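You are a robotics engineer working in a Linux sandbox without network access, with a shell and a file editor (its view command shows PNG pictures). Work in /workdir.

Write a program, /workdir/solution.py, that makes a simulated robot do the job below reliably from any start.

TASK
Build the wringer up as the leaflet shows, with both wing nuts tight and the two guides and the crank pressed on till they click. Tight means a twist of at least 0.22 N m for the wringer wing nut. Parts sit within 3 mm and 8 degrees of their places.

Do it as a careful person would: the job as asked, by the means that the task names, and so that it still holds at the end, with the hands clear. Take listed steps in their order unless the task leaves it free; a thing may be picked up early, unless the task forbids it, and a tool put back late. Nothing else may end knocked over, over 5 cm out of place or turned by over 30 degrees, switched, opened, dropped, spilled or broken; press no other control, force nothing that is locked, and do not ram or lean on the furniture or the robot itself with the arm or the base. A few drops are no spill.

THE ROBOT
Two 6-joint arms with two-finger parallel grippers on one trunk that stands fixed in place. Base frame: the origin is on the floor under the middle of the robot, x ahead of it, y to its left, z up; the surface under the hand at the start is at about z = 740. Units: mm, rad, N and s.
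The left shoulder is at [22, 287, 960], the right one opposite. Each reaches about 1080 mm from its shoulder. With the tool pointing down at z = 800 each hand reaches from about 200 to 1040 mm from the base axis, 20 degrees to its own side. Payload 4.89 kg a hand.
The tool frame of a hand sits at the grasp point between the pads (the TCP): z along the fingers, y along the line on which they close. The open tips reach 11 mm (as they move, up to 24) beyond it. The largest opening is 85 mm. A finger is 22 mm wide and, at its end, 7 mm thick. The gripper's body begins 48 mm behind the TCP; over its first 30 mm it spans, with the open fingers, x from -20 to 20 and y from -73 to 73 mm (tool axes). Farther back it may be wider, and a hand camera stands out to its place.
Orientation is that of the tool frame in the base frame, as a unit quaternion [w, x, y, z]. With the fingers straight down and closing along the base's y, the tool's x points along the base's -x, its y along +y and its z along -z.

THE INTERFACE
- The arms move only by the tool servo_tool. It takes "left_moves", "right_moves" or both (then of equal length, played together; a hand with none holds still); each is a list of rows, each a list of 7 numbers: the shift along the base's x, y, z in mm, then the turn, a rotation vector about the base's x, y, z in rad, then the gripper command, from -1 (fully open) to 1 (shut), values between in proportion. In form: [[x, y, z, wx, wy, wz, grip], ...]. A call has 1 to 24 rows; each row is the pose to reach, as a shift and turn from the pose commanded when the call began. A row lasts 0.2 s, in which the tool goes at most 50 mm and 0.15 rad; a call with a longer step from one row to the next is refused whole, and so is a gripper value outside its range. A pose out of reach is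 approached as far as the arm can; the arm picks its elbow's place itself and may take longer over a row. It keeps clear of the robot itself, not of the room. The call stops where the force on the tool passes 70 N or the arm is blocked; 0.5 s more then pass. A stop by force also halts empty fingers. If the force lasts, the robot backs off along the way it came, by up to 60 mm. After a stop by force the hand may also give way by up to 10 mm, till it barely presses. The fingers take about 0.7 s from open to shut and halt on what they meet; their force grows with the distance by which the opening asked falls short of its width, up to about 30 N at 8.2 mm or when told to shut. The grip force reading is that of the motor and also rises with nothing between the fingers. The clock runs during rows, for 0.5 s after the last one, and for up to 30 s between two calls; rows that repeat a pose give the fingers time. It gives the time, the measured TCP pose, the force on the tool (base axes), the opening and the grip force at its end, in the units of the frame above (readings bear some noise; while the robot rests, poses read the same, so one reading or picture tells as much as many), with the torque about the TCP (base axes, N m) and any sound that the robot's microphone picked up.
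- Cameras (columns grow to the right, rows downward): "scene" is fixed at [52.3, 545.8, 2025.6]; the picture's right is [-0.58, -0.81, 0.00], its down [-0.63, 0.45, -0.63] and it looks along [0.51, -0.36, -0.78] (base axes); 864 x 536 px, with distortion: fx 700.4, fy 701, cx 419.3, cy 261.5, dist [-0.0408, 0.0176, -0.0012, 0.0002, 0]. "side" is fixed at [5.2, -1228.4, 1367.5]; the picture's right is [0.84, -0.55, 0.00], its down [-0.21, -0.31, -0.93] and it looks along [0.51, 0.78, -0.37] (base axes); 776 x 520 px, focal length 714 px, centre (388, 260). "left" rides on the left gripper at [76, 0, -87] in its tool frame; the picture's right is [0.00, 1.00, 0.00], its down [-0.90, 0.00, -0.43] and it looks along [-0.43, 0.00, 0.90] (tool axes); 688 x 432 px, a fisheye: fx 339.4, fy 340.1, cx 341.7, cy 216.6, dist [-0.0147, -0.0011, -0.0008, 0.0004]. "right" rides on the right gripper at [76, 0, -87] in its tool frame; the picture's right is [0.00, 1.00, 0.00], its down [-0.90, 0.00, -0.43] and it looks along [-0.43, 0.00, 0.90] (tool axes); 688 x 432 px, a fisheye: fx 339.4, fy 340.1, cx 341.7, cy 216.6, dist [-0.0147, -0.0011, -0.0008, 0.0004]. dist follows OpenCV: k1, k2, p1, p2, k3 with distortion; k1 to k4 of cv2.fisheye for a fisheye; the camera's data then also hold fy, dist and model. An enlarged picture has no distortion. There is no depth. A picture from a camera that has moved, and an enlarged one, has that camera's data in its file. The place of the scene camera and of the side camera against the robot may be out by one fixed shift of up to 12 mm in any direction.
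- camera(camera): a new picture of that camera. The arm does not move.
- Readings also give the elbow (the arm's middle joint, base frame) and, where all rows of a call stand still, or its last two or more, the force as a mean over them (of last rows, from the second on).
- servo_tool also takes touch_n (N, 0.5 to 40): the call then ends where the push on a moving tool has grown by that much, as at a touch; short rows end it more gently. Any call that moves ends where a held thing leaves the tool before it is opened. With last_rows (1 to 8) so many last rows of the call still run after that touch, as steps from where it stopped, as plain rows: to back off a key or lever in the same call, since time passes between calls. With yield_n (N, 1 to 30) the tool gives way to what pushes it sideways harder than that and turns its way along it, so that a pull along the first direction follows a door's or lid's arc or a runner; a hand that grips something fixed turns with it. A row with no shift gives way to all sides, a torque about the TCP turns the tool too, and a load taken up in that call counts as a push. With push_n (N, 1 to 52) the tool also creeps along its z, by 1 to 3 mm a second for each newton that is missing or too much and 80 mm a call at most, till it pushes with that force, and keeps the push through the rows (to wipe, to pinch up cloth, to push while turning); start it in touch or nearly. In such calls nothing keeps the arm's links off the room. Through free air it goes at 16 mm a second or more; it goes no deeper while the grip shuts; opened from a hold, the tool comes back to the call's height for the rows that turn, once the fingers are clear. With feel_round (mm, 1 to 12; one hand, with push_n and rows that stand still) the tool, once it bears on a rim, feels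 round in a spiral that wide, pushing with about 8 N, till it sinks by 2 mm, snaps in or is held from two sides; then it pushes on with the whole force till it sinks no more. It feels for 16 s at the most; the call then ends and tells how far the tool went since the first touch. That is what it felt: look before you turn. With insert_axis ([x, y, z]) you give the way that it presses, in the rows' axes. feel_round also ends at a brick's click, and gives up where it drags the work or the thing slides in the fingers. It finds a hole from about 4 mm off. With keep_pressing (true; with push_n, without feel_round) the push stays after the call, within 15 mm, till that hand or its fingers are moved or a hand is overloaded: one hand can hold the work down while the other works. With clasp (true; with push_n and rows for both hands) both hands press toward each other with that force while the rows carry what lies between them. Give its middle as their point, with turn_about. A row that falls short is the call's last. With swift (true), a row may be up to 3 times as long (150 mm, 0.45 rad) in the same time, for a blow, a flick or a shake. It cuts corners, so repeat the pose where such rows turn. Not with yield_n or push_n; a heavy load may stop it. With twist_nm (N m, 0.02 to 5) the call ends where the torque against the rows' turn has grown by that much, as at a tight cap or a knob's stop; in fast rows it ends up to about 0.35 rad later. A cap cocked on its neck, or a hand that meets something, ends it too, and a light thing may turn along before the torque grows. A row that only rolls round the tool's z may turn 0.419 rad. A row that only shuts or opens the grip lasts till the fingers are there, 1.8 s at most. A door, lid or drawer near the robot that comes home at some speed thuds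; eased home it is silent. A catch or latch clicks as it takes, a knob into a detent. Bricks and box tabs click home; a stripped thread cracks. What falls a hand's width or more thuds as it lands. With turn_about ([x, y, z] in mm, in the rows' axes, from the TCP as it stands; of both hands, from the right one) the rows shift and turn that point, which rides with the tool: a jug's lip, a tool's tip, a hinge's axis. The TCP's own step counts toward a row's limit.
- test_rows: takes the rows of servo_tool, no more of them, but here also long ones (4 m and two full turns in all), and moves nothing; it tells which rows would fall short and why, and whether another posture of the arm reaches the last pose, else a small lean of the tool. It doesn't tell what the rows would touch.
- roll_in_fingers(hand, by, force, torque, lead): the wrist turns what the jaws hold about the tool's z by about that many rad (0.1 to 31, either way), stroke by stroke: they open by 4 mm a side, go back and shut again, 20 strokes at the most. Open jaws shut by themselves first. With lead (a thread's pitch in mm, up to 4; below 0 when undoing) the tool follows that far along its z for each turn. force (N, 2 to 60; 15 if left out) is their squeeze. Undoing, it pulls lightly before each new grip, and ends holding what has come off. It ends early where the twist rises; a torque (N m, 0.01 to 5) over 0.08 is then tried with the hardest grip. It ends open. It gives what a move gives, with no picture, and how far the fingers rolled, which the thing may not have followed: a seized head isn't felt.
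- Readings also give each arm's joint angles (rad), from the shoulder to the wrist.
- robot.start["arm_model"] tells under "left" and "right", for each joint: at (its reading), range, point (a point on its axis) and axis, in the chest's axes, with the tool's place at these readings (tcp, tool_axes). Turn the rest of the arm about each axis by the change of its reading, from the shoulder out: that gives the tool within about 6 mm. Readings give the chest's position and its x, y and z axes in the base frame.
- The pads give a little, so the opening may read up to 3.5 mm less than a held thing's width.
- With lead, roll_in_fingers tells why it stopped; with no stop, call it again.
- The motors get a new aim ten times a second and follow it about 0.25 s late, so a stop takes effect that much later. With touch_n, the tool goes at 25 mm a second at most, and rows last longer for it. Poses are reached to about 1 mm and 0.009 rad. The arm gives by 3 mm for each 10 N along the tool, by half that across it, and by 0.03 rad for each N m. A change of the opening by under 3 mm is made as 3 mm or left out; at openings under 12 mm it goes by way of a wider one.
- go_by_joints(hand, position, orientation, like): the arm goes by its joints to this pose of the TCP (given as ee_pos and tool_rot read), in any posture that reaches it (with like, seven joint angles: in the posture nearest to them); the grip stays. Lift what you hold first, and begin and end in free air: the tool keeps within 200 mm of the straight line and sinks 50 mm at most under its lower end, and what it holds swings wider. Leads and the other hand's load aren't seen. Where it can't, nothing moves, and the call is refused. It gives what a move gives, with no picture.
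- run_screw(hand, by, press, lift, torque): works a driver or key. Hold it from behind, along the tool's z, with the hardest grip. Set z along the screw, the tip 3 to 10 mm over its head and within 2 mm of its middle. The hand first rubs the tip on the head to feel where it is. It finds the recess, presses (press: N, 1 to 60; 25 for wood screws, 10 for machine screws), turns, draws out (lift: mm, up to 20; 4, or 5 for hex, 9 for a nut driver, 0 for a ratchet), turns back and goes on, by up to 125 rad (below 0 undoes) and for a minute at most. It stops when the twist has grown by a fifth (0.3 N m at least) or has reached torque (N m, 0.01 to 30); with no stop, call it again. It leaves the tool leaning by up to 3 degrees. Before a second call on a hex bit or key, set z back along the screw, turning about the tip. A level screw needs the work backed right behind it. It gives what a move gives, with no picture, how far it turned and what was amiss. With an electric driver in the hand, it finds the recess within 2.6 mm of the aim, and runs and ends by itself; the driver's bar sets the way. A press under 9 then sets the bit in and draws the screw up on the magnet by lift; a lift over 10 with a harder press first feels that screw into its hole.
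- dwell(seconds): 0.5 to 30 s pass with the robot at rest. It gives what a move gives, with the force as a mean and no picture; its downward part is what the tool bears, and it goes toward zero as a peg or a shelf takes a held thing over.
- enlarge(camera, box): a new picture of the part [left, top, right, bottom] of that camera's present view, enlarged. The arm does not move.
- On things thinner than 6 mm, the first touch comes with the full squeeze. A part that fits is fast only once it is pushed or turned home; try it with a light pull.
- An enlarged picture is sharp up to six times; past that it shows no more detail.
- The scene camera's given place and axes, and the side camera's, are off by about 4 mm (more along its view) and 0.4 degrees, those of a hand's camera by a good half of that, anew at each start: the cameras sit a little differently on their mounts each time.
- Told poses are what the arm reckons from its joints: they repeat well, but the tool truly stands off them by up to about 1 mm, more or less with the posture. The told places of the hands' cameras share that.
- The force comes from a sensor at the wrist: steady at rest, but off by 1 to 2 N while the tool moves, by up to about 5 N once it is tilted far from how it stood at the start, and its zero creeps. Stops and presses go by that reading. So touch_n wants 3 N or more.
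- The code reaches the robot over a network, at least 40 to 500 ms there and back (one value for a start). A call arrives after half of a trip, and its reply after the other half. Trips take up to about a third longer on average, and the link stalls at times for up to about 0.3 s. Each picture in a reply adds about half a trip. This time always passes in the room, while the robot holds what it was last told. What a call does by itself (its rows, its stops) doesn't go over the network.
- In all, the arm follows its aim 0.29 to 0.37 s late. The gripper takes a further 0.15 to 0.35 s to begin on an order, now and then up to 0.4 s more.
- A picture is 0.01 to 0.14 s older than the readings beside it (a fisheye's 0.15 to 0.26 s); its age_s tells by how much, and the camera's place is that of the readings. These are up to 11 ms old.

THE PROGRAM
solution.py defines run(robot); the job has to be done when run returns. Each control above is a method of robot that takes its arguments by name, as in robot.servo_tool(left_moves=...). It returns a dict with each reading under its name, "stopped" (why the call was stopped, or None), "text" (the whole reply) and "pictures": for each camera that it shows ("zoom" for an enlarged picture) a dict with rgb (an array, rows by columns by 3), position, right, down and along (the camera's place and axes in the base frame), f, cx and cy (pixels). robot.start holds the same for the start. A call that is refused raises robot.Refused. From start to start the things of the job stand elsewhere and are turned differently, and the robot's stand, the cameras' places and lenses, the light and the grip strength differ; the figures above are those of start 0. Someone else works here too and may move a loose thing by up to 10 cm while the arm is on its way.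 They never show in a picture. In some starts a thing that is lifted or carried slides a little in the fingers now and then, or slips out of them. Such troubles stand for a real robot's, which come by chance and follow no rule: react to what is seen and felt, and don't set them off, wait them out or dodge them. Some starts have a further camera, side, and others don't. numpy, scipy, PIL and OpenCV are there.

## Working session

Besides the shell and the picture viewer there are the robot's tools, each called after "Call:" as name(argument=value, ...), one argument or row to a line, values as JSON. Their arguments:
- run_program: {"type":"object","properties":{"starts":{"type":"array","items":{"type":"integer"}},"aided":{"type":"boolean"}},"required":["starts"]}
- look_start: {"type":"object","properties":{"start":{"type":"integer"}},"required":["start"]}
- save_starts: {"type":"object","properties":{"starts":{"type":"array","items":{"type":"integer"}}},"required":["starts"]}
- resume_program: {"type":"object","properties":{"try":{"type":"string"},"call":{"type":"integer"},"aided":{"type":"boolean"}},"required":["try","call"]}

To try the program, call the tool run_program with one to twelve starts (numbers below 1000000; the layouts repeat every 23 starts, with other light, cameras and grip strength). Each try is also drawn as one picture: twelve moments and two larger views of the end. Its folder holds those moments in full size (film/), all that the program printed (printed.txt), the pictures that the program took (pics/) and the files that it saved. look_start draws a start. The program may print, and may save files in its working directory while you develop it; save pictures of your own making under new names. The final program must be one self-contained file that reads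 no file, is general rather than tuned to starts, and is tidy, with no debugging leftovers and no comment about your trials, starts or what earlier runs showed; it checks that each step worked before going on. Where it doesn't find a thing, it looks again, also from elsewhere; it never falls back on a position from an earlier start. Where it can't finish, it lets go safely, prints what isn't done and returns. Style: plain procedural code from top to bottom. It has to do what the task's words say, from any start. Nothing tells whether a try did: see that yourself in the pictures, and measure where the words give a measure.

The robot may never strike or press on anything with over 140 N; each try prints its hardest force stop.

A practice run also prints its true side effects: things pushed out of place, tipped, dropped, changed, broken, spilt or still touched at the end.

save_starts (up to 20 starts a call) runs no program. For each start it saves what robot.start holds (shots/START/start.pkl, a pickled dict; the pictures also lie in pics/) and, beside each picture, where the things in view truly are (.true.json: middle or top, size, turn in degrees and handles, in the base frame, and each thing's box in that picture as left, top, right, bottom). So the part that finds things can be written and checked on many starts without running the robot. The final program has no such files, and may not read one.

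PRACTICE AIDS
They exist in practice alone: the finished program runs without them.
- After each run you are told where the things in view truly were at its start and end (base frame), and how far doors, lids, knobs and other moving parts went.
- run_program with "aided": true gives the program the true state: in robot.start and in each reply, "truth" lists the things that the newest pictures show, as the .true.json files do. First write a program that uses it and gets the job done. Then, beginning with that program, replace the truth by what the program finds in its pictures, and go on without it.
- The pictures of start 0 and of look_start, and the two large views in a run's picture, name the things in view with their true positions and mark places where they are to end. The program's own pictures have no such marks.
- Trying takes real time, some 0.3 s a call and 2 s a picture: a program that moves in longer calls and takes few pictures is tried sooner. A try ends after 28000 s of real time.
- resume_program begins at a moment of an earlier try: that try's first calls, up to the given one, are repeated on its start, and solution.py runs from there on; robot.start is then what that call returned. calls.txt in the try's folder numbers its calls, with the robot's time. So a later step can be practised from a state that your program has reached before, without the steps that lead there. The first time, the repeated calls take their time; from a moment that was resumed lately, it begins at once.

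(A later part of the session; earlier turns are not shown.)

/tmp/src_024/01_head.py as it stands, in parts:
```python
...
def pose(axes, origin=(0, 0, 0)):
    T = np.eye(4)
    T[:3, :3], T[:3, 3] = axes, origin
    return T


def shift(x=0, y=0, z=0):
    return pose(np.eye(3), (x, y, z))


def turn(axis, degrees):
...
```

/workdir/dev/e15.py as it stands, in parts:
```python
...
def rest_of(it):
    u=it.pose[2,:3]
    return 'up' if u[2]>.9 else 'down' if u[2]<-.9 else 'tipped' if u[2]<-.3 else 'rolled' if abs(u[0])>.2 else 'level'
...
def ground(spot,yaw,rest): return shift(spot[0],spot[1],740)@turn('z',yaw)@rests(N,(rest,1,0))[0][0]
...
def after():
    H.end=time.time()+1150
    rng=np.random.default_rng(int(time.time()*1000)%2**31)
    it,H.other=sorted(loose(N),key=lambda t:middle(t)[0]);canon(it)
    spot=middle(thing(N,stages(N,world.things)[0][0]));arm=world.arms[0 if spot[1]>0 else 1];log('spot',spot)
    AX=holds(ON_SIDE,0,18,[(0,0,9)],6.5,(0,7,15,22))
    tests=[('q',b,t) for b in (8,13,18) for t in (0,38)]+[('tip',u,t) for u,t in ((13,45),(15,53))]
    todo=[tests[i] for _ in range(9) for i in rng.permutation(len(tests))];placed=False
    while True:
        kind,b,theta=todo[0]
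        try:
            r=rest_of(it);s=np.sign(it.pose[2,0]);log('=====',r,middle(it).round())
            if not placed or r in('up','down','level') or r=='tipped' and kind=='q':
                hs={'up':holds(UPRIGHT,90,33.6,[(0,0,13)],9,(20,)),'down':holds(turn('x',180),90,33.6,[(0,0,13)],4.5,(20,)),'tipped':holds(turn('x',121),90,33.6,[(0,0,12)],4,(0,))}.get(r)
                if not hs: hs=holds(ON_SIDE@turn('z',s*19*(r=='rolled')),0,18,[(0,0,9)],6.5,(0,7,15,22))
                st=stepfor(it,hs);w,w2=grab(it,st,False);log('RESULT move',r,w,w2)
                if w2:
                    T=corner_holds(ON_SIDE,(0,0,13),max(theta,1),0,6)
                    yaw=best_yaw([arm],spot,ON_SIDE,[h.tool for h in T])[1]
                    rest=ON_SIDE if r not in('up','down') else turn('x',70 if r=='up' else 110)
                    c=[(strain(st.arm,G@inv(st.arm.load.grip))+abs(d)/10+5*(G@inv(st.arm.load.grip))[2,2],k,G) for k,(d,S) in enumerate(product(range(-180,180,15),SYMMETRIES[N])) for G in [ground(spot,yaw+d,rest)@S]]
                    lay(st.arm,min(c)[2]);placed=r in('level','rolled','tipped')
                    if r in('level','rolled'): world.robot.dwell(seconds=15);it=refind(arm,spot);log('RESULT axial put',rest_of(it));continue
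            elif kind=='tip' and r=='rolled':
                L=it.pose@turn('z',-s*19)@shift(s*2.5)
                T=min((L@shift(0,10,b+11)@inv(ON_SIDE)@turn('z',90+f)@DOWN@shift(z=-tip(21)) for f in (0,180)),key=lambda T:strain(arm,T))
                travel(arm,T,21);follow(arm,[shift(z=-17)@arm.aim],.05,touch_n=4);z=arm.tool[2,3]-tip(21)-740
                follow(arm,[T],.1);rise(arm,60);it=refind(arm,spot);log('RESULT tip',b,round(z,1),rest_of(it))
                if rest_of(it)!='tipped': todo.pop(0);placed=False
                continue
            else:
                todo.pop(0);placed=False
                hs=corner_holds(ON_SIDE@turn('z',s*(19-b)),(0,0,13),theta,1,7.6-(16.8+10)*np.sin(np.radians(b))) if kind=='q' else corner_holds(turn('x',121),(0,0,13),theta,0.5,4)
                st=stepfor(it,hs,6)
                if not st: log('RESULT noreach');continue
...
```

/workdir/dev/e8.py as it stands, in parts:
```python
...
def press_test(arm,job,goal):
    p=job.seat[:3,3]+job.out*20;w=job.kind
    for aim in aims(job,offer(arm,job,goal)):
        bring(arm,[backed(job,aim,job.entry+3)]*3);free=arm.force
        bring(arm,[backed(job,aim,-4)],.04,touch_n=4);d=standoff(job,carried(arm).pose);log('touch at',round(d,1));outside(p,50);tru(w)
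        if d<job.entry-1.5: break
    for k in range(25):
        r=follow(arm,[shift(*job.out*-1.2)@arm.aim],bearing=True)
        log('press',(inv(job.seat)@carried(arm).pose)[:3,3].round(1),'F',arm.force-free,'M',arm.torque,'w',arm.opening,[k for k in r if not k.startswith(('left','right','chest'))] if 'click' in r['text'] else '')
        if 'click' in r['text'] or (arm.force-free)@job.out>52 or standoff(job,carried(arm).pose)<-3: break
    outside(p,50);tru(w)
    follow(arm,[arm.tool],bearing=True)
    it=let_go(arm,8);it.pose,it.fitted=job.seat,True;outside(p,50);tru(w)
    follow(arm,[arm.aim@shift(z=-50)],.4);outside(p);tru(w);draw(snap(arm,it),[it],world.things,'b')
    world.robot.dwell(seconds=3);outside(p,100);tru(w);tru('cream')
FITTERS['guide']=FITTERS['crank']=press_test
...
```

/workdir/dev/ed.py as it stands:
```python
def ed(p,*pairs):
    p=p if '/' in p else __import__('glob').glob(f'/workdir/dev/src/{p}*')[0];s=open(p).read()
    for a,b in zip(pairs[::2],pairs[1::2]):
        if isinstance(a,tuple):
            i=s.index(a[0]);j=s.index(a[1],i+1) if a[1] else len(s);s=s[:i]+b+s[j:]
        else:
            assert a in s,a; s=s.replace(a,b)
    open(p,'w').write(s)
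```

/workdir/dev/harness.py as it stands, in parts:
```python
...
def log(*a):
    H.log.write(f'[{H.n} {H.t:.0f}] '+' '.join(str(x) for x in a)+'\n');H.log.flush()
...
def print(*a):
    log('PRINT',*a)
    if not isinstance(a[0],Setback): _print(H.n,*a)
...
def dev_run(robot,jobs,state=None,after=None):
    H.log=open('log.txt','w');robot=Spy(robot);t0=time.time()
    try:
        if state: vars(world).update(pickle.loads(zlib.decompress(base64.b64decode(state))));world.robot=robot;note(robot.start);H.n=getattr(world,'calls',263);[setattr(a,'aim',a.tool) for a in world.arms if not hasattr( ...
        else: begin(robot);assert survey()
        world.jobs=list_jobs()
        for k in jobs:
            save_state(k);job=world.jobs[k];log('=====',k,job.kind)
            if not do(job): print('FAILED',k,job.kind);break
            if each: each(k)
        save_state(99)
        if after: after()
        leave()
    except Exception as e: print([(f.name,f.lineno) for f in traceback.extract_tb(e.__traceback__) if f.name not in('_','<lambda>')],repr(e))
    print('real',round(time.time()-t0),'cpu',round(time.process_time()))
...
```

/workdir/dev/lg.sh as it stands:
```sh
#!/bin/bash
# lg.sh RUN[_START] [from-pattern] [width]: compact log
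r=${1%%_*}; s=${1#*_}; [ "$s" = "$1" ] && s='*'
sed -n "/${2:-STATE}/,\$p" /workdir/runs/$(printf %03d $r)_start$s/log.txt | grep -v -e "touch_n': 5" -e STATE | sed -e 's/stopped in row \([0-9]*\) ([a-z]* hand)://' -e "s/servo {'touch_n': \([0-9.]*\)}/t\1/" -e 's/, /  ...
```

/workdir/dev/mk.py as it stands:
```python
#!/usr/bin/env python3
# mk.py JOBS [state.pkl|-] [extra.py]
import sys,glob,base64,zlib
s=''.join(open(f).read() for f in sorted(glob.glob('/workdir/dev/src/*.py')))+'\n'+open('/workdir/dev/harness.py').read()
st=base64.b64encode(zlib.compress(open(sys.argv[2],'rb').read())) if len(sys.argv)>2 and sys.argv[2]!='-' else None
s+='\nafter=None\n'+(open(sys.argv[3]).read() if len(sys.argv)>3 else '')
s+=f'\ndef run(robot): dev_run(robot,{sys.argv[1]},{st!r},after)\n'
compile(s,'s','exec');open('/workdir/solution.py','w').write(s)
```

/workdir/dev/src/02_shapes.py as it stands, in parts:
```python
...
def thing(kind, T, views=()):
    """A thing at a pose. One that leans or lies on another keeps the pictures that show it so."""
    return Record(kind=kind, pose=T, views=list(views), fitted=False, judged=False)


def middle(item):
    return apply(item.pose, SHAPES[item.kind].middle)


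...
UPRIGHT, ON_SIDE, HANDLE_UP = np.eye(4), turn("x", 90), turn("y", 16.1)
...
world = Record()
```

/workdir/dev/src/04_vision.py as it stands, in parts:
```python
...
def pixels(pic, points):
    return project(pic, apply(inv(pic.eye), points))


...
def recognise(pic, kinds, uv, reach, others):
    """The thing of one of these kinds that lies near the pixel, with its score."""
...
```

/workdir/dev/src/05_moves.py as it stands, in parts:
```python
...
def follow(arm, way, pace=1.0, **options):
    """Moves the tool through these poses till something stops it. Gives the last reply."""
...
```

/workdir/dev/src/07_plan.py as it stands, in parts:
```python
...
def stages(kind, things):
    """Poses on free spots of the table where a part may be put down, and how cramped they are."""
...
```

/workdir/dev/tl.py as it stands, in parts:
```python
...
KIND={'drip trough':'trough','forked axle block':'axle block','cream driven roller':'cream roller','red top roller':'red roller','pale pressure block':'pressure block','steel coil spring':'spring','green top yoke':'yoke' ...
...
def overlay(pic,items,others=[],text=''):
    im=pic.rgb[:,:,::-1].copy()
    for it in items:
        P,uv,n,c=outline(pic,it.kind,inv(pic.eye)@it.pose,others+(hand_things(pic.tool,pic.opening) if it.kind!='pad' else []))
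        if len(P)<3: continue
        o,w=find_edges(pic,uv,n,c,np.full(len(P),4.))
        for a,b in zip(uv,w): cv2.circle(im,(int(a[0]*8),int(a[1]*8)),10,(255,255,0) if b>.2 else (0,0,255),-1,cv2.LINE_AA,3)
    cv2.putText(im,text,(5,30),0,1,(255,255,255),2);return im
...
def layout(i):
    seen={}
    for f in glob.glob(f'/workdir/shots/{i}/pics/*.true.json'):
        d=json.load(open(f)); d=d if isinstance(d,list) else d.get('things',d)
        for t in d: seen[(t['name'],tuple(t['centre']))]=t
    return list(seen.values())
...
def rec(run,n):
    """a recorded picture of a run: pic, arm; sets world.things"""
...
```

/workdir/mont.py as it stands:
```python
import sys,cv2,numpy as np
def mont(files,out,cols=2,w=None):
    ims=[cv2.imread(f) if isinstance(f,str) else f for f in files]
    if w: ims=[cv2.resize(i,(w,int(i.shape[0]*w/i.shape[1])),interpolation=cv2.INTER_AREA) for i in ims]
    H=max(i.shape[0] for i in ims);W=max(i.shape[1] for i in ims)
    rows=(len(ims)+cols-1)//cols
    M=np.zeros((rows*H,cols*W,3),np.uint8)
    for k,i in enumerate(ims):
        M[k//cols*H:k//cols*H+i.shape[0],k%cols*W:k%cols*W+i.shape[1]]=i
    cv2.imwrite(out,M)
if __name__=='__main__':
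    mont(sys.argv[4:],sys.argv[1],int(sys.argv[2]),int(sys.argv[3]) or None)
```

```bash
cd /workdir; sed -i "s/if f.name not in('_','<lambda>')\],repr/if f.name not in('_','<lambda>')][:9],repr/" dev/harness.py; for s in 60 41 98 69; do echo == $s; grep -h -e RESULT runs/028_start$s/log.txt | cut -d' ' -f4- | tr '\n' ';' | cut -c1-1800; echo; done; dev/lg.sh 28_69 spot 200 | grep -m1 -B12 -A4 'left the tool'
```

```text
== 60
move level 18.0 18.0;axial put rolled;q 18 0 w 11.6 None None res None rolled;move rolled 18.0 18.0;axial put rolled;q 13 0 w 23.1 None None res None rolled;move rolled 18.4 18.4;axial put rolled;q 13 38 w 34.0 34.0 34.0 res 0 up;move up 34.0 34.0;move rolled 18.4 18.4;axial put rolled;tip 13 8.9 rolled;move rolled 18.0 18.0;axial put rolled;q 18 38 w 33.7 33.7 34.0 res 0 up;move up 34.0 34.0;move rolled 18.0 18.0;axial put level;move level 18.4 18.4;axial put level;move level 18.4 18.4;axial put level;move level 18.4 18.4;axial put level;move level 18.0 18.0;axial put level;move level 18.0 18.0;axial put level;move level 18.4 18.4;axial put level;move level 18.0 18.0;axial put level;move level 18.4 18.4;axial put level;move level 18.4 18.4;axial put level;move level 18.0 18.0;axial put level;move level 18.4 18.4;axial put level;move level 18.0 18.0;axial put level;move level 18.4 18.4;axial put level;move level 18.4 18.0;axial put level;move level 18.4 18.4;axial put level;move level 18.0 18.0;axial put level;move level 18.0 18.0;axial put level;move level 18.0 18.0;axial put level;move level 18.4 18.4;axial put level;move level 18.4 18.4;axial put level;move level 18.0 18.0;axial put level;move level 18.4 18.4;axial put level;move level 18.0 18.0;axial put level;move level 18.0 18.0;axial put level;move level 18.4 18.4;

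== 41
move level 10.3 None;move level 18.0 18.0;

== 98
move level 18.1 18.1;

== 69
move level 18.0 18.0;
```

```bash
cd /workdir; dev/lg.sh 28_69 spot 330 | head -24; tail -3 runs/028_start69/calls.txt | cut -c1-400;  grep -n "spot" runs/028_start*/log.txt
```

```text
68 spot [705. 490. 751.9]
68 ===== level [703. -268. 748.]
73 measure wing nut 0.94 [1. 1.] [0.8 2.53 0. -0. -0. 0.15] true [-0.3 2. -0.2]
75 shut 18.0
76 take 0.87 [0.47 0.24 0.19 -0.02 0. -0.4] w 18.0 true [0.2 1.3 -0.2]
77 RESULT move level 18.0 18.0
80 t3 [577.0 347.0 784.8] F [-2.0 -0.8 0.4] M [0.11 -0.29 0.01] w 18.0 right hand out of reach approached as far as the arm can: row 4 (row 4: joint 3 at its end (1 is at the shoulder); short by 4.0 mm and 0.0 rad)
81 t3 [577.5 347.5 784.7] F [-1.9 -1.5 -0.5] M [0.21 -0.28 0.01] w 18.0 right hand out of reach approached as far as the arm can: row 2 (row 2: joint 3 at its end (1 is at the shoulder); short by 4.0 mm and 0.0 rad)
82 t3 [578.0 348.2 784.5] F [-2.1 -1.4 -0.4] M [0.19 -0.3 0.01] w 18.0 right hand out of reach approached as far as the arm can: row 2 (row 2: joint 3 at its end (1 is at the shoulder); short by 4.0 mm and 0.0 rad)
83 t3 [578.7 349.0 783.4] F [-2.3 -0.9 0.1] M [0.13 -0.33 0.01] w 18.0 right hand out of reach approached as far as the arm can: row 2 (row 2: joint 3 at its end (1 is at the shoulder); short by 4.0 mm and 0.0 rad)
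84 t3 [579.4 348.9 783.3] F [-1.8 -0.9 -0.1] M [0.13 -0.27 0.0] w 18.0 right hand out of reach approached as far as the arm can: row 2 (row 2: joint 3 at its end (1 is at the shoulder); short by 4.0 mm and 0.0 rad)
85 t3 [580.0 349.9 783.4] F [-1.9 -0.5 0.1] M [0.06 -0.27 0.0] w 18.0 right hand out of reach approached as far as the arm can: row 2 (row 2: joint 3 at its end (1 is at the shoulder); short by 4.0 mm and 0.0 rad)
86 t3 [580.7 350.3 783.1] F [-1.7 -0.1 0.4] M [0.02 -0.25 0.0] w 18.0 right hand out of reach approached as far as the arm can: row 2 (row 2: joint 3 at its end (1 is at the shoulder); short by 4.0 mm and 0.0 rad)
87 t3 [581.1 351.3 782.8] F [-1.9 -0.4 -0.6] M [0.05 -0.28 -0.01] w 18.0 right hand out of reach approached as far as the arm can: row 2 (row 2: joint 3 at its end (1 is at the shoulder); short by 4.0 mm and 0.0 rad)
88 t3 [581.9 351.4 781.7] F [-1.2 0.1 -0.5] M [-0.02 -0.18 0.0] w 18.0 right hand out of reach approached as far as the arm can: row 2 (row 2: joint 3 at its end (1 is at the shoulder); short by 4.0 mm and 0.0 rad)
89 t3 [582.2 351.8 781.8] F [-1.5 0.2 0.0] M [-0.02 -0.23 0.0] w 18.0 right hand out of reach approached as far as the arm can: row 2 (row 2: joint 3 at its end (1 is at the shoulder); short by 4.0 mm and 0.0 rad)
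90 t3 [582.7 352.2 781.3] F [-1.9 -0.4 0.5] M [0.05 -0.27 0.0] w 18.0 right hand out of reach approached as far as the arm can: row 2 (row 2: joint 3 at its end (1 is at the shoulder); short by 4.0 mm and 0.0 rad)
91 t3 [583.6 352.3 781.4] F [-1.6 -0.1 0.4] M [0.01 -0.24 -0.01] w 18.0 right hand out of reach approached as far as the arm can: row 2 (row 2: joint 3 at its end (1 is at the shoulder); short by 4.0 mm and 0.0 rad)
92 t3 [584.3 353.2 781.0] F [-1.7 -1.2 0.4] M [0.17 -0.25 -0.01] w 18.0 right hand out of reach approached as far as the arm can: row 2 (row 2: joint 3 at its end (1 is at the shoulder); short by 4.0 mm and 0.0 rad)
93 t3 [584.3 353.2 780.9] F [-1.6 -1.0 0.4] M [0.13 -0.23 -0.01] w 18.0 right hand out of reach approached as far as the arm can: row 2 (row 2: joint 3 at its end (1 is at the shoulder); short by 4.0 mm and 0.0 rad)
94 t3 [585.6 353.6 780.0] F [-1.4 -1.9 0.7] M [0.25 -0.2 0.0] w 18.0 right hand out of reach approached as far as the arm can: row 2 (row 2: joint 3 at its end (1 is at the shoulder); short by 4.0 mm and 0.0 rad)
95 t3 [585.3 354.6 779.7] F [-1.5 -1.4 0.8] M [0.2 -0.23 0.0] w 18.0 right hand out of reach approached as far as the arm can: row 2 (row 2: joint 3 at its end (1 is at the shoulder); short by 4.0 mm and 0.0 rad)
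96 t3 [586.2 354.5 779.9] F [-1.4 -1.0 0.5] M [0.12 -0.19 0.0] w 18.0 right hand out of reach approached as far as the arm can: row 2 (row 2: joint 3 at its end (1 is at the shoulder); short by 4.0 mm and 0.0 rad)
97 t3 [586.2 354.5 779.9] F [-1.2 -1.1 0.8] M [0.15 -0.18 0.0] w 18.0 right hand out of reach approached as far as the arm can: row 2 (row 2: joint 3 at its end (1 is at the shoulder); short by 4.0 mm and 0.0 rad)
957 1086.0 s servo_tool
958 1087.1 s servo_tool
959 1088.2 s servo_tool
runs/028_start41/log.txt:32:[69 152] spot [710.  635.  751.9]
runs/028_start60/log.txt:36:[72 148] spot [ 710.  -600.   751.9]
runs/028_start69/log.txt:37:[68 134] spot [705.  490.  751.9]
runs/028_start98/log.txt:35:[71 160] spot [710.  440.  751.9]
```

```bash
cd /workdir/dev; grep -e felt -e 'RESULT q' -e take -e low ../runs/028_start60/log.txt | head -30 | cut -c1-120; python3 - <<'E'
from ed import ed
ed('/workdir/dev/e15.py',"spot=middle(thing(N,stages(N,world.things)[0][0]));arm=world.arms[0 if spot[1]>0 else 1]","spot=[p for T,_ in stages(N,world.things) for p in [middle(thing(N,T))] if p[1]<-150 and p[0]<780][0];arm=world.arms[1]",
"rest=ON_SIDE if r not in","rest=ON_SIDE@turn('z',rng.choice([-12,12])*(r=='level')) if r not in",
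"log('RESULT axial put',rest_of(it))","log('RESULT axial',r,rest_of(it))",
"dwell(seconds=15)","dwell(seconds=3)",
"tests=[('q',b,t) for b in (8,13,18) for t in (0,38)]+[('tip',u,t) for u,t in ((13,45),(15,53))]","tests=[('q',b,t) for b in (9,14,19) for t in (30,45)]+[('tip',14,50)]",
"follow(arm,[shift(z=-17)@arm.aim],.05,touch_n=4)","follow(arm,[shift(z=-7.5)@arm.aim,shift(z=-14.5)@shift(*7*L[:3,2])@arm.aim],.03,touch_n=5)",
"[ground(spot,yaw+d,rest)@S]","[ground(spot,yaw+d,rest)@S]",
"if r in('level','rolled'): world","if r in('level','rolled'): world")
E
./mk.py '[]' - e15.py; python3 - <<'E'
import sys;sys.path.insert(0,'/workdir/dev')
from tl import *
for i in range(20):
    L=layout(i);P=np.array([t['centre'][:2] for t in L if t['name'] in KIND])
    g=np.array([(x,y) for x in (690,710,730) for y in range(int(P[:,1].min())+0,-250,10)])
    if len(g): d=norm(g[:,None]-P,axis=2).min(1);print(i,g[d.argmax()],d.max().round(),end='; ')
E
```

```text
[80 160] take 0.93 [-0.05  0.99  0.29 -0.05  0.    0.56] w 18.0 true [-0.4  0.5 -0.2]
[83 168] low 0.0
[98 201] felt -1.8
[107 212] RESULT q 18 0 w 11.6 None None res None rolled
[115 222] take 0.91 [-0.86  1.17 -0.76 -0.01 -0.   -0.08] w 18.0 true [-1.1  0.2  0.8]
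[118 229] low 2.5
[133 263] felt -1.7
[142 274] RESULT q 13 0 w 23.1 None None res None rolled
[150 284] take 0.95 [ 0.78  0.95  0.34  0.06 -0.    0.23] w 18.4 true [-0.5  0.8  0.8]
[155 303] low 1.0
[170 339] felt -1.7
[173 341] take 0.95 [ 2.12  0.12 -0.21 -0.97 -0.32  1.02] w 34.0 true [-1.  -0.1  0.6]
[176 351] low 2.0
[183 359] RESULT q 13 38 w 34.0 34.0 34.0 res 0 up
[191 369] take 0.68 [-0.13  0.09 -0.11  0.04  0.   -0.07] w 34.0 true [-0.4 -0.4 -0.6]
[196 387] low 1.1
[212 407] take 0.91 [-0.94  0.11  0.04  0.14 -0.    0.75] w 18.4 true [-1.  -0.2  0.8]
[215 415] low 1.6
[242 464] take 0.72 [ 0.13  0.53 -0.26  0.11  0.    0.24] w 18.0 true [-0.1 -0.3  0.8]
[245 471] low 2.1
[260 506] felt -1.7
[263 508] take 0.92 [ 2.02 -0.15 -0.18  0.47 -0.24 -0.59] w 33.7 true [-0.1 -0.   0.6]
[266 518] low 1.7
[273 526] RESULT q 18 38 w 33.7 33.7 34.0 res 0 up
[281 536] take 0.71 [-0.22 -0.07  0.35  0.02  0.   -0.04] w 34.0 true [-0.6 -0.5 -0.6]
[284 546] low 1.1
[299 566] take 0.93 [ 0.32 -1.57 -0.15 -0.1   0.    0.4 ] w 18.0 true [-1.   0.8  0.8]
[302 573] low 1.8
[318 609] take 0.54 [-0.82  0.7  -0.41  0.2  -0.   -0.1 ] w 18.4 true [-0.7 -0.5  0.8]
[321 616] low -0.3
0 [ 690 -429] 65.0; 1 [ 690 -346] 112.0; 2 [ 690 -418] 82.0; 3 [ 690 -273] 128.0; 4 [ 690 -422] 105.0; 5 [ 690 -392] 109.0; 6 [ 730 -327] 94.0; 7 [ 690 -288] 59.0; 9 [ 730 -258] 107.0; 10 [ 710 -258] 60.0; 11 [ 690 -251] 88.0; 12 [ 730 -362] 79.0; 13 [ 730 -263] 89.0; 14 [ 690 -438] 64.0; 15 [ 730 -510] 111.0; 16 [ 690 -325] 94.0; 17 [ 690 -544] 103.0; 18 [ 730 -463] 79.0; 19 [ 730 -336] 72.0; 
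```

Call:
run_program(
  starts=[47,83,38],
  aided=true,
)

```text
start 47: the program ran to its end; ended at 1428 s after 742 calls; force stops 0; side effects: none; picture: runs/029_start47/film.png
truly, at the start (base frame, mm): drip trough middle [674.0, 11.0, 752.0], turned -7.0 degrees; forked axle block middle [753.0, -448.0, 768.0], turned 4.0 degrees; forked axle block middle [703.0, -170.0, 768.0], turned -85.0 degrees; cream driven roller middle [658.0, 216.0, 766.0], turned 180.0 degrees; red top roller middle [732.0, 230.0, 766.0], turned 0.0 degrees; pale pressure block middle [831.0, -606.0, 760.0], turned 78.0 degrees; pale pressure block middle [1023.0, -309.0, 760.0], turned 77.0 degrees; steel coil spring middle [1052.0, -249.0, 756.0], turned 75.0 degrees; steel coil spring middle [780.0, -522.0, 756.0], turned 11.0 degrees; green top yoke middle [909.0, 248.0, 746.0], turned 25.0 degrees; beech feed board middle [979.0, 39.0, 746.0], turned -80.0 degrees; wringer wing nut middle [946.0, -226.0, 748.0], turned 179.0 degrees; wringer wing nut middle [703.0, -235.0, 748.0], turned -5.0 degrees; black cloth guide middle [849.0, -277.0, 751.0], turned 78.0 degrees; black cloth guide middle [709.0, -549.0, 751.0], turned 5.0 degrees; wringer crank middle [855.0, -442.0, 753.0], turned -6.0 degrees
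truly, at the end (base frame, mm): drip trough middle [674.0, 11.0, 752.0], turned -7.0 degrees; forked axle block middle [753.0, -448.0, 768.0], turned 4.0 degrees; forked axle block middle [703.0, -169.0, 769.0], turned -86.0 degrees; cream driven roller middle [658.0, 216.0, 766.0], turned 180.0 degrees; red top roller middle [732.0, 230.0, 766.0], turned 0.0 degrees; pale pressure block middle [831.0, -606.0, 760.0], turned 78.0 degrees; pale pressure block middle [1023.0, -309.0, 760.0], turned 77.0 degrees; steel coil spring middle [1052.0, -249.0, 756.0], turned 75.0 degrees; steel coil spring middle [780.0, -522.0, 756.0], turned 11.0 degrees; green top yoke middle [909.0, 248.0, 746.0], turned 25.0 degrees; beech feed board middle [979.0, 39.0, 746.0], turned -80.0 degrees; wringer wing nut middle [946.0, -226.0, 748.0], turned 179.0 degrees; wringer wing nut middle [654.0, -345.0, 749.0], turned 75.0 degrees; black cloth guide middle [849.0, -277.0, 751.0], turned 78.0 degrees; black cloth guide middle [709.0, -549.0, 751.0], turned 5.0 degrees; wringer crank middle [855.0, -442.0, 753.0], turned -6.0 degrees
742 [('dev_run', 1932), ('after', 2042), ('refind', 1968), ('travel', 806), ('follow', 770), ('play', 747), ('f', 1826)] TimeoutError()
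742 real 1346 cpu 78

start 83: the program ran to its end; ended at 1478 s after 836 calls; force stops 0; side effects: wringer nut1 is still touched; picture: runs/029_start83/film.png
truly, at the start (base frame, mm): drip trough middle [731.0, -68.0, 752.0], turned 97.0 degrees; forked axle block middle [649.0, -78.0, 768.0], turned 165.0 degrees; forked axle block middle [674.0, -208.0, 768.0], turned 73.0 degrees; cream driven roller middle [658.0, 266.0, 766.0], turned 180.0 degrees; red top roller middle [732.0, 280.0, 766.0], turned 0.0 degrees; pale pressure block middle [966.0, -107.0, 760.0], turned 83.0 degrees; pale pressure block middle [689.0, -282.0, 760.0], turned 18.0 degrees; steel coil spring middle [922.0, -196.0, 756.0], turned 177.0 degrees; steel coil spring middle [877.0, -281.0, 756.0], turned -174.0 degrees; green top yoke middle [844.0, 279.0, 746.0], turned -85.0 degrees; beech feed board middle [952.0, 259.0, 746.0], turned 94.0 degrees; wringer wing nut middle [746.0, -468.0, 748.0], turned -123.0 degrees; wringer wing nut middle [705.0, -375.0, 748.0], turned -115.0 degrees; black cloth guide middle [1117.0, -312.0, 751.0], turned -87.0 degrees; black cloth guide middle [999.0, -376.0, 751.0], turned -60.0 degrees; wringer crank middle [901.0, -365.0, 753.0], turned -14.0 degrees
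truly, at the end (base frame, mm): drip trough middle [731.0, -68.0, 752.0], turned 97.0 degrees; forked axle block middle [649.0, -78.0, 768.0], turned 165.0 degrees; forked axle block middle [674.0, -208.0, 768.0], turned 73.0 degrees; cream driven roller middle [658.0, 266.0, 766.0], turned 180.0 degrees; red top roller middle [732.0, 280.0, 766.0], turned 0.0 degrees; pale pressure block middle [966.0, -107.0, 760.0], turned 83.0 degrees; pale pressure block middle [689.0, -282.0, 760.0], turned 18.0 degrees; steel coil spring middle [922.0, -196.0, 756.0], turned 177.0 degrees; steel coil spring middle [877.0, -281.0, 756.0], turned -174.0 degrees; green top yoke middle [844.0, 279.0, 746.0], turned -85.0 degrees; beech feed board middle [952.0, 259.0, 746.0], turned 94.0 degrees; wringer wing nut middle [746.0, -468.0, 748.0], turned -123.0 degrees; wringer wing nut middle [710.0, -601.0, 749.0], turned -120.0 degrees; black cloth guide middle [1117.0, -312.0, 751.0], turned -87.0 degrees; black cloth guide middle [999.0, -376.0, 751.0], turned -60.0 degrees; wringer crank middle [901.0, -365.0, 753.0], turned -14.0 degrees
836 [('dev_run', 1932), ('after', 2018), ('lay', 1993), ('let_go', 1486), ('set_jaws', 778), ('play', 747), ('f', 1826)] TimeoutError()
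836 real 1287 cpu 64

start 38: the program ran to its end; ended at 1328 s after 605 calls; force stops 0; side effects: wringer nut0 is still touched; picture: runs/029_start38/film.png
truly, at the start (base frame, mm): drip trough middle [675.0, -103.0, 752.0], turned 57.0 degrees; forked axle block middle [1025.0, -282.0, 768.0], turned 110.0 degrees; forked axle block middle [828.0, -660.0, 768.0], turned 131.0 degrees; cream driven roller middle [658.0, 166.0, 766.0], turned 180.0 degrees; red top roller middle [732.0, 180.0, 766.0], turned 0.0 degrees; pale pressure block middle [722.0, -626.0, 760.0], turned 177.0 degrees; pale pressure block middle [830.0, -346.0, 760.0], turned -179.0 degrees; steel coil spring middle [633.0, -456.0, 756.0], turned -81.0 degrees; steel coil spring middle [1005.0, -518.0, 756.0], turned 139.0 degrees; green top yoke middle [845.0, 144.0, 746.0], turned -90.0 degrees; beech feed board middle [976.0, 7.0, 746.0], turned 101.0 degrees; wringer wing nut middle [762.0, -304.0, 748.0], turned 24.0 degrees; wringer wing nut middle [927.0, -269.0, 748.0], turned -48.0 degrees; black cloth guide middle [776.0, -365.0, 751.0], turned -78.0 degrees; black cloth guide middle [919.0, -381.0, 751.0], turned 75.0 degrees; wringer crank middle [845.0, -489.0, 753.0], turned -11.0 degrees
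truly, at the end (base frame, mm): drip trough middle [675.0, -103.0, 752.0], turned 57.0 degrees; forked axle block middle [1025.0, -282.0, 768.0], turned 110.0 degrees; forked axle block middle [828.0, -660.0, 768.0], turned 131.0 degrees; cream driven roller middle [658.0, 166.0, 766.0], turned 180.0 degrees; red top roller middle [732.0, 180.0, 766.0], turned 0.0 degrees; pale pressure block middle [722.0, -626.0, 760.0], turned 177.0 degrees; pale pressure block middle [830.0, -346.0, 760.0], turned -179.0 degrees; steel coil spring middle [633.0, -456.0, 756.0], turned -81.0 degrees; steel coil spring middle [1005.0, -518.0, 756.0], turned 139.0 degrees; green top yoke middle [845.0, 144.0, 746.0], turned -90.0 degrees; beech feed board middle [976.0, 7.0, 746.0], turned 101.0 degrees; wringer wing nut middle [642.0, -343.0, 750.0], turned 88.0 degrees; wringer wing nut middle [927.0, -269.0, 748.0], turned -48.0 degrees; black cloth guide middle [776.0, -365.0, 751.0], turned -78.0 degrees; black cloth guide middle [919.0, -381.0, 751.0], turned 75.0 degrees; wringer crank middle [845.0, -489.0, 753.0], turned -11.0 degrees
605 [('dev_run', 1932), ('after', 2041), ('put_back', 1515), ('set_down', 1497), ('let_go', 1486), ('set_jaws', 778), ('play', 747), ('f', 1826)] TimeoutError()
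605 real 1289 cpu 47
```

```bash
cd /workdir; for s in 47 83 38; do echo == $s; grep -h -e RESULT runs/029_start$s/log.txt | cut -d' ' -f4- | grep -v -e '^move [a-z]* [0-9.]* [0-9]' | sort | uniq -c | sed 's/^ *//' | tr '\n' ';' | cut -c1-1500; echo; done
```

```text
== 47
1 axial level rolled;3 axial rolled rolled;1 q 14 30 w 33.9 33.9 33.9 res 0 up;1 q 14 45 w 9.6 None None res None rolled;1 q 19 45 w 0.0 None None res None rolled;1 q 9 30 w 33.9 33.9 33.9 res 0 up;1 q 9 45 w 9.6 None None res None rolled;5 setback q 19 45 stopped in row 18 (right hand): the arm was blocked (hand on something outside); the commanded pose is now the measured one;1 setback q 19 45 stopped in row 18 (right hand): the arm was blocked; the commanded pose is now the measured one;8 setback tip 14 50 stopped in row 16 (right hand): the arm was blocked (hand on something outside); the commanded pose is now the measured one;3 setback tip 14 50 stopped in row 16 (right hand): the arm was blocked; the commanded pose is now the measured one;

== 83
4 axial level rolled;4 axial rolled rolled;1 q 14 30 w 33.6 33.6 33.6 res 0 level;1 q 14 30 w 33.6 33.6 34.0 res 0 up;1 q 14 45 w 33.6 33.6 33.6 res 0 up;1 q 19 30 w 0.0 None None res None rolled;2 q 19 30 w 0.0 None None res None tipped;1 q 19 45 w 10.1 None None res None rolled;1 q 19 45 w 9.7 None None res None level;1 q 9 30 w 34.0 34.0 34.0 res 0 rolled;1 q 9 30 w 34.0 34.0 34.0 res 0 tipped;3 q 9 45 w 34.0 34.0 34.0 res 0 up;1 setback q 14 45 the wing nut slipped out of the fingers;1 tip 14 3.2 tipped;1 tip 14 3.6 tipped;1 tip 14 50 w 34.0 34.0 34.0 res 0 level;1 tip 14 50 w 34.0 34.0 34.0 res 0 rolled;

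== 38
1 axial level rolled;1 q 14 30 w 34.0 34.0 34.0 res 0 up;1 q 9 30 w 34.0 34.0 34.0 res 0 up;5 setback q 9 30 stopped in row 6 (right hand): the arm was blocked (hand on something outside); the commanded pose is now the measured one;3 setback q 9 30 stopped in row 8 (right hand): the arm was blocked (hand on something outside); the commanded pose is now the measured one;1 setback q 9 30 stopped in row 8 (right hand): the arm was blocked; the commanded pose is now the measured one;1 setback q 9 30 the wing nut is not where it was;7 setback tip 14 50 stopped in row 8 (right hand): the arm was blocked (hand on something outside); the commanded pose is now the measured one;1 setback tip 14 50 stopped in row 8 (right hand): the arm was blocked; the commanded pose is now the measured one;
```

```bash
cd /workdir; dev/lg.sh 29_47 spot 230 | grep -m2 -B9 -A3 'blocked' | cut -c1-230 | head -24;  dev/lg.sh 29_38 spot 230 | grep -m1 -B7 -A3 'blocked'
```

```text
152 recognise ['wing nut'] 0.85 ('wing nut' ([649. -350. 749.]) ([0.5 0. 0.4]) ([0. -0. 1.])) 
153 recognise ['spring' 'guide'] 0.84 ('spring' ([786. -526. 749.]) ([5.8 -4.2 -6.6]) ([-0. 1. 0.])) 
153 missing ['guide']
153 RESULT q 14 30 w 33.9 33.9 33.9 res 0 up
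153 ===== up [649. -350. 749.]
158 measure wing nut 0.84 [1. 0.83] [0.32 0.74 0. 0. 0. 0.01] true [0.8 0.8 0.4]
160 shut 33.9
161 take 0.69 [0.3 0.19 0.15 0.01 0. -0.11] w 33.9 true [1. 0.1 -0.6]
162 RESULT move up 33.9 33.9
165 servo {} [664.9 -341.6 826.0] F [-2.3 -2.8 4.6] M [0.51 -0.67 -0.18] w 33.9 the right wrist leant on something up to 31 N | the arm was blocked (hand on something outside); the commanded pose is now the measured one
165 RESULT setback q 19 45 the arm was blocked (hand on something outside); the commanded pose is now the measured one
169 t3 [655.9 -350.1 770.0] F [-0.8 -1.5 2.0] M [0.19 -0.22 -0.08] w 33.9 TOUCH
170 let go wing nut [-199.31 -249.96 0.11] tilt [-0.3 0.2]
172 measure wing nut 0.66 [1. 0.81] [0.63 -0.44 0. -0. -0. -0.18] true [0.4 0.3 0.4]
110 missing []
110 RESULT q 14 30 w 34.0 34.0 34.0 res 0 up
110 ===== up [646. -339. 749.]
115 measure wing nut 0.81 [1. 0.82] [0.39 -0.23 0. -0. 0. -0.12] true [0.2 -0.4 0.4]
117 shut 34.0
118 take 0.7 [-0.37 -0.3 0.21 -0.08 0. 0.19] w 34.0 true [0.1 -0.4 -0.6]
119 RESULT move up 34.0 34.0
123 servo {} [660.7 -331.5 838.4] F [-1.6 2.6 2.1] M [-0.09 -0.33 0.41] w 34.0 the right wrist leant on something up to 38 N | the arm was blocked (hand on something outside); the commanded pose is now the measured one
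123 RESULT setback q 9 30 the arm was blocked (hand on something outside); the commanded pose is now the measured one
128 t3 [651.4 -339.1 770.3] F [-0.7 0.6 1.3] M [-0.06 -0.1 0.08] w 34.0 TOUCH
129 let go wing nut [-202.39 -188.85 0.16] tilt [-0.1 0.]
```

```bash
cd /workdir/dev; cat > t17.py <<'E'
from tl import *
import re,time
_r=rated
def rated(*a):
    s,it=_r(*a);LOG.append((it.kind[0],round(s,2),round(it.pose[2,2],1),round(np.degrees(np.arctan2(it.pose[1,2],it.pose[0,2])))));return s,it
for run,n,p in [((27,24),66,(709,-549,751)),((29,47),153,(780,-522,756)),((27,24),290,(709,-549,751)),((27,24),286,(709,-549,751))]:
    pic,arm=rec(run,n);LOG=[];world.surveyed=False
    oth=[t for t in world.things if norm(middle(t)-p)>20]
    s,it=recognise(pic,['spring','guide'],pixels(pic,np.array(p)),15,oth);print(n,s,it.kind,LOG,'dist',norm(pic.eye[:3,3]-p).round(),pic.f,[ (t.kind,middle(t).round()) for t in oth if norm(middle(t)-p)<90])
E
python3 t17.py
```

```text
66 0.7606630615428486 guide [] dist 760.0 1242.9 []
153 0.8365397895584588 spring [] dist 347.0 1498.0 [('axle block', array([ 753., -448.,  768.])), ('spring', array([ 710., -550.,  749.]))]
290 0.9433432787406344 guide [] dist 213.0 1784.4 []
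286 0.9075260508445002 guide [] dist 204.0 1891.8 []
```

```bash
cd /workdir/dev; sed -i 's/^from tl import \*/exec(open("tl.py").read())/' t17.py; cat >> t17.py <<'E'
    uv=pixels(pic,np.array(p)).astype(int);h=int(30*pic.f/norm(pic.eye[:3,3]-p));cv2.imwrite(f'/tmp/o{n}.png',cv2.resize(overlay(pic,[it],oth)[max(0,uv[1]-h):uv[1]+h,max(0,uv[0]-h):uv[0]+h],(400,400)))
E
python3 t17.py; cd ..; python3 mont.py pics/m1.png 2 400 /tmp/o66.png /tmp/o153.png; cat runs/02[4-9]*/log.txt | grep "recognise \['spring', 'guide'\]" | python3 -c "
import sys,re
ok=[];bad=[]
for l in sys.stdin:
    m=re.findall(r'array\(\[([^\]]*)\]',l)
    if len(m)<3: continue
    s=float(l.split('] ')[2].split()[0]);e=[float(x) for x in m[1].split(',')]
    (ok if max(map(abs,e))<4.5 else bad).append(s)
print(sorted(ok)[:25],len(ok));print(sorted(bad)[-25:],len(bad))"
```

```text
66 0.7606630615428486 guide [('s', np.float64(0.77), np.float64(0.0), -164), ('s', np.float64(0.74), np.float64(0.0), 174), ('s', np.float64(0.78), np.float64(0.0), -162), ('g', np.float64(0.76), np.float64(-0.1), 6), ('g', np.float64(0.67), np.float64(-0.1), -5), ('g', np.float64(0.65), np.float64(-0.1), 18)] dist 760.0 1242.9 []
153 0.8365397895584588 spring [('s', np.float64(0.81), np.float64(1.0), 49), ('s', np.float64(0.89), np.float64(0.0), -43), ('s', np.float64(0.89), np.float64(0.0), -43), ('s', np.float64(0.87), np.float64(0.0), -43), ('g', np.float64(0.63), np.float64(-0.1), 141), ('g', np.float64(0.65), np.float64(-0.1), -46), ('g', np.float64(0.61), np.float64(-0.1), 142), ('g', np.float64(0.64), np.float64(1.0), -131), ('g', np.float64(0.55), np.float64(-1.0), -131)] dist 347.0 1498.0 [('axle block', array([ 753., -448.,  768.])), ('spring', array([ 710., -550.,  749.]))]
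290 0.9433432787406344 guide [('s', np.float64(0.67), np.float64(-0.0), -169), ('s', np.float64(0.67), np.float64(-0.0), 180), ('s', np.float64(0.66), np.float64(-0.0), -167), ('s', np.float64(0.61), np.float64(1.0), 67), ('g', np.float64(0.94), np.float64(-0.1), 5), ('g', np.float64(0.94), np.float64(-0.1), 5), ('g', np.float64(0.65), np.float64(-0.1), -168)] dist 213.0 1784.4 []
286 0.9075260508445002 guide [('s', np.float64(0.7), np.float64(-0.0), -169), ('s', np.float64(0.69), np.float64(0.0), -175), ('s', np.float64(0.71), np.float64(1.0), 55), ('s', np.float64(0.69), np.float64(0.0), -4), ('g', np.float64(0.9), np.float64(-0.1), 5), ('g', np.float64(0.91), np.float64(-0.1), 5), ('g', np.float64(0.69), np.float64(-0.1), -171), ('g', np.float64(0.68), np.float64(1.0), -76)] dist 204.0 1891.8 []
[0.6, 0.61, 0.62, 0.64, 0.66, 0.67, 0.67, 0.68, 0.68, 0.69, 0.71, 0.71, 0.72, 0.78, 0.82, 0.82, 0.85, 0.86, 0.86, 0.86, 0.86, 0.86, 0.88, 0.88, 0.89] 102
[0.64, 0.64, 0.65, 0.65, 0.65, 0.65, 0.65, 0.65, 0.66, 0.66, 0.7, 0.7, 0.71, 0.73, 0.73, 0.74, 0.74, 0.75, 0.75, 0.77, 0.78, 0.79, 0.8, 0.83, 0.84] 50
```

```bash
cd /workdir; for s in 27_26 27_27 27_30 27_32 27_24 27_28; do echo == $s; dev/lg.sh $s '===== 0' 130 | sed '/===== 1/,$d' | awk '/PICK/{p=($0~/trough/)} p' | grep -v -e missing -e recogn -e shut -e seat| tail -8; done
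```

```text
== 27_26
95 t6 [852.1 -151.2 783.6] F [-0.5 -0.1 0.7] M [-0.15 -0.02 -0.04] w 54.8 TOUCH
96 load trough 0.89 [1. 0.97] [0. 0. 0. 0. 0. 0.] w 54.8 F [-0.5 -0.1 0.7] true [-0.4 -0.5 -0.1]
98 t6 [852.4 -149.9 783.2] F [0.4 0.1 1.1] M [0.06 -0.05 -0.02] w 54.8 TOUCH
99 load trough 0.94 [1. 0.97] [0. 0. 0. 0. 0. 0.] w 54.8 F [0.4 0.1 1.1] true [-0.1 -0.2 -0.5]
101 t6 [852.2 -150.0 783.2] F [-0.2 -0.1 1.3] M [0.06 -0.07 0.0] w 54.8 TOUCH
102 load trough 0.95 [1. 0.97] [0. 0. 0. 0. 0. 0.] w 54.8 F [-0.2 -0.1 1.3] true [-0.3 -0.3 -0.5]
104 t6 [851.1 -151.3 780.4] F [-0.1 0.0 1.2] M [-0.2 -0.01 -0.03] w 54.8 TOUCH
105 let go trough [-0.88 -0.07 14.79] tilt [0.3 0.6]
== 27_27
239 measure trough 0.69 [1. 0.98] [0.06 0.01 0. -0. 0. -0.04] true [-0.1 -0.2 -0.1]
242 take 0.65 [-0.59 0.06 0.23 -0.03 0. 0.14] w 54.7 true [0.3 -0.4 -0.1]
248 load trough 0.25 [1. 0.95] [0. 0. 0. 0. 0. 0.] w 54.7 F [-0.6 0.2 -0.3] true [0.5 2.4 -0.4]
249 frame 0.82 [0.53 -0.22 0.17] [-0. -0. 0.01]
251 t6 [849.3 51.3 784.5] F [0.0 0.3 1.6] M [0.07 0.05 -0.01] w 54.7 TOUCH
252 load trough 0.77 [1. 0.95] [0. 0. 0. 0. 0. 0.] w 54.7 F [0. 0.3 1.6] true [0.3 2.5 -0.3]
254 t6 [850.5 51.3 781.4] F [-0.3 0.5 2.1] M [0.22 0.02 -0.01] w 54.7 TOUCH
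255 let go trough [1.7 -0.58 14.88] tilt [-0.2 0.6]
== 27_30
100 t6 [851.3 53.2 784.2] F [-0.6 -0.1 3.7] M [0.37 0.09 0.04] w 55.2 TOUCH
101 load trough 0.97 [1. 0.96] [0. 0. 0. 0. 0. 0.] w 55.2 F [-0.6 -0.1 3.7] true [-0.1 -0.6 0.8]
103 t6 [850.3 53.2 781.3] F [0.5 -0.6 2.0] M [0.29 0.09 -0.03] w 54.9 TOUCH
104 load trough 0.73 [1. 0.96] [0. 0. 0. 0. 0. 0.] w 54.9 F [0.5 -0.6 2.] true [-0.1 -0.5 0.9]
106 t6 [850.0 52.7 781.3] F [-0.3 -1.0 1.5] M [0.12 -0.05 0.02] w 54.9 TOUCH
107 load trough 0.83 [1. 0.96] [0. 0. 0. 0. 0. 0.] w 54.9 F [-0.3 -1. 1.5] true [-0.4 -0.1 0.9]
109 t6 [850.0 51.6 780.0] F [0.1 -0.6 -0.7] M [0.08 0.04 0.0] w 54.9 TOUCH
110 let go trough [-0.61 -0.84 14.81] tilt [-0.1 -0.3]
== 27_32
90 PICK trough [643. -91. 752.] right 0.4 k 0 [[0.0 0.0 61.0] [0.0 -0.0 74.0]]
97 measure trough 0.83 [1. 1.] [0.35 0.15 -0. -0. 0. -0.12] true [-0.3 0.1 -0.1]
99 measure trough 0.82 [1. 0.99] [-0.34 0.5 0. -0. 0. 0.15] true [-0.6 0.6 -0.1]
102 take 0.69 [0.01 0.26 0.09 -0.02 0. -0.05] w 54.9 true [-0.2 0.6 -0.1]
106 load trough 0.53 [1. 0.98] [0. 0. 0. 0. 0. 0.] w 54.9 F [-0.3 -0.5 -1.3] true [-0.6 0.4 -0.3]
107 frame 0.83 [0.09 0.11 0.03] [-0. 0. 0.01]
109 t6 [850.6 -49.7 777.3] F [0.0 -0.4 -0.4] M [-0.02 -0.04 0.02] w 54.9 TOUCH
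110 let go trough [0.63 0.51 12.03] tilt [-0.1 -0.]
== 27_24
131 measure trough 0.93 [1. 1.] [-0.11 -0.02 0. -0. -0. -0.03] true [0.4 -1.8 -0.1]
134 take 0.8 [0.31 -0.66 0.59 0. -0. -0.03] w 54.8 true [0.6 -1.8 -0.1]
139 load trough 0.65 [1. 0.99] [0. 0. 0. 0. 0. 0.] w 54.8 F [-0.5 -0.9 -1.2] true [1.1 -1.1 -0.8]
140 frame 0.81 [0.08 0.28 0.03] [-0. -0. 0.02]
142 t6 [849.5 -100.8 783.5] F [0.3 -0.3 0.8] M [0.02 0.03 0.01] w 54.8 TOUCH
143 load trough 0.88 [1. 0.99] [0. 0. 0. 0. 0. 0.] w 54.8 F [0.3 -0.3 0.8] true [1.2 -1.1 -0.4]
145 t6 [851.3 -100.7 777.3] F [-0.9 -0.9 0.7] M [0.24 -0.03 0.07] w 54.8 TOUCH
146 let go trough [1.48 0.89 11.53] tilt [-0.1 -0.2]
== 27_28
94 PICK trough [678. -272. 752.] right 0.5 k 0 [[0.0 0.0 80.0] [0.0 -0.0 77.0]]
99 measure trough 0.95 [1. 0.98] [-1.1 -2.26 -0. -0. 0. -0.06] true [0.4 -1.1 -0.1]
101 measure trough 0.76 [1. 0.98] [-0.19 0.27 -0. 0. -0. -0.04] true [0.2 -0.9 -0.1]
104 take 0.82 [-0.16 -0.38 0.2 -0.06 -0. -0.05] w 54.8 true [0.7 -1.1 -0.1]
108 load trough 0.56 [1. 0.98] [0. 0. 0. 0. 0. 0.] w 54.8 F [0.3 -0.8 0.4] true [0.9 -0.1 -0.1]
109 frame 0.82 [-0.33 0.04 0.] [0. 0. 0.01]
111 t6 [849.8 -100.6 777.8] F [-0.6 -0.3 1.3] M [0.03 -0.07 0.02] w 54.8 TOUCH
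112 let go trough [-0.45 0.08 12.4] tilt [-0.2 0.2]
```

```bash
cd /workdir; dev/lg.sh 27_27 '===== 0' 130 | sed '/===== 1/,$d' | grep -e PICK -e PRINT -e SHOVE | cut -c1-110; ls runs/027_start26/ | grep -e 'r010[0-9].png' -e 'r009[0-9].png'; ls runs/027_start27 | grep 'r02[45].*png'; python3 mont.py pics/m1.png 3 500 runs/027_start26/r0107.png runs/027_start27/r0257.png runs/027_start32/r0112.png runs/027_start27/r0249.png runs/027_start27/v0242_t.jpg runs/027_start27/v0248_l.jpg
```

```text
69 PICK wing nut [820. -116. 748.] right 14.0 k 0 [[-25.0 39.0 -53.0] [-38.0 -26.0 30.0] [30.0 4.0 6.0] [30.0 
80 PRINT the fingers did not get the wing nut
80 PICK wing nut [822. -118. 748.] right 13.6 k 0 [[-20.0 33.0 -57.0] [-31.0 -23.0 33.0] [30.0 4.0 6.0] [30.0 
89 PRINT the fingers did not get the wing nut
89 PICK wing nut [827. -120. 748.] right 13.1 k 0 [[-6.0 14.0 113.0] [12.0 10.0 40.0] [-29.0 25.0 -38.0] [51.0
94 PRINT the wing nut lies otherwise than planned for
94 PICK wing nut [832. -120. 748.] right 13.8 k 0 [[-20.0 33.0 124.0] [37.0 -9.0 -12.0] [-3.0 38.0 -84.0] [51.
103 PRINT the fingers did not get the wing nut
103 PICK wing nut [831. -119. 748.] right 13.9 k 0 [[-20.0 33.0 124.0] [37.0 -9.0 -12.0] [-3.0 38.0 -84.0] [51
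112 PRINT the fingers did not get the wing nut
112 PICK wing nut [836. -119. 748.] right 14.3 k 0 [[-33.0 44.0 134.0] [52.0 -13.0 -10.0] [-3.0 38.0 -84.0] [5
121 PRINT the fingers did not get the wing nut
121 PICK wing nut [840. -120. 748.] right 14.2 k 0 [[-34.0 43.0 135.0] [52.0 -13.0 -10.0] [-3.0 38.0 -84.0] [5
130 PRINT the fingers did not get the wing nut
130 PICK wing nut [842. -118. 748.] right 15.0 k 0 [[-35.0 43.0 -44.0] [-46.0 -29.0 25.0] [30.0 4.0 6.0] [30.0
140 PRINT the fingers did not get the wing nut
140 PICK wing nut [845. -116. 748.] right 16.0 k 0 [[-35.0 43.0 -44.0] [-46.0 -29.0 25.0] [30.0 4.0 6.0] [30.0
149 PRINT the fingers did not get the wing nut
149 PICK wing nut [848. -115. 748.] right 18.0 k 0 [[-21.0 33.0 -55.0] [-31.0 -23.0 33.0] [30.0 4.0 6.0] [30.0
158 PRINT the fingers did not get the wing nut
158 PICK wing nut [852. -116. 748.] right 16.8 k 0 [[-21.0 33.0 -55.0] [-31.0 -23.0 33.0] [30.0 4.0 6.0] [30.0
167 PRINT the fingers did not get the wing nut
167 PICK wing nut [855. -115. 748.] right 18.2 k 0 [[-29.0 36.0 133.0] [44.0 -11.0 -11.0] [-3.0 38.0 -84.0] [5
172 PRINT there is no room to get at the wing nut
172 PICK wing nut [858. -115. 748.] right 18.7 k -16 [[-19.0 41.0 -62.0] [-38.0 -26.0 30.0] [30.0 4.0 6.0] [30
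183 PRINT the fingers did not get the wing nut
183 PICK wing nut [857. -115. 748.] right 18.7 k -16 [[-19.0 41.0 -62.0] [-38.0 -26.0 30.0] [30.0 4.0 6.0] [30
187 PRINT the wing nut lies otherwise than planned for
187 PICK wing nut [861. -117. 748.] right 14.1 k 0 [[-20.0 41.0 119.0] [44.0 -11.0 -11.0] [-3.0 38.0 -84.0] [5
198 PRINT the fingers did not get the wing nut
198 PICK wing nut [861. -117. 748.] right 14.1 k 0 [[-20.0 41.0 119.0] [44.0 -11.0 -11.0] [-3.0 38.0 -84.0] [5
207 PRINT the fingers did not get the wing nut
207 PICK wing nut [864. -115. 748.] right 18.0 k -16 [[-2.0 30.0 -86.0] [-27.0 13.0 -23.0] [-28.0 -27.0 41.0] 
229 PICK trough [674. 48. 752.] left 0.6 k 0 [[-2.0 7.0 -69.0] [2.0 -7.0 104.0]]
r0090.png
r0093.png
r0096.png
r0099.png
r0102.png
r0107.png
r0242.png
r0248.png
r0249.png
r0252.png
r0257.png
```

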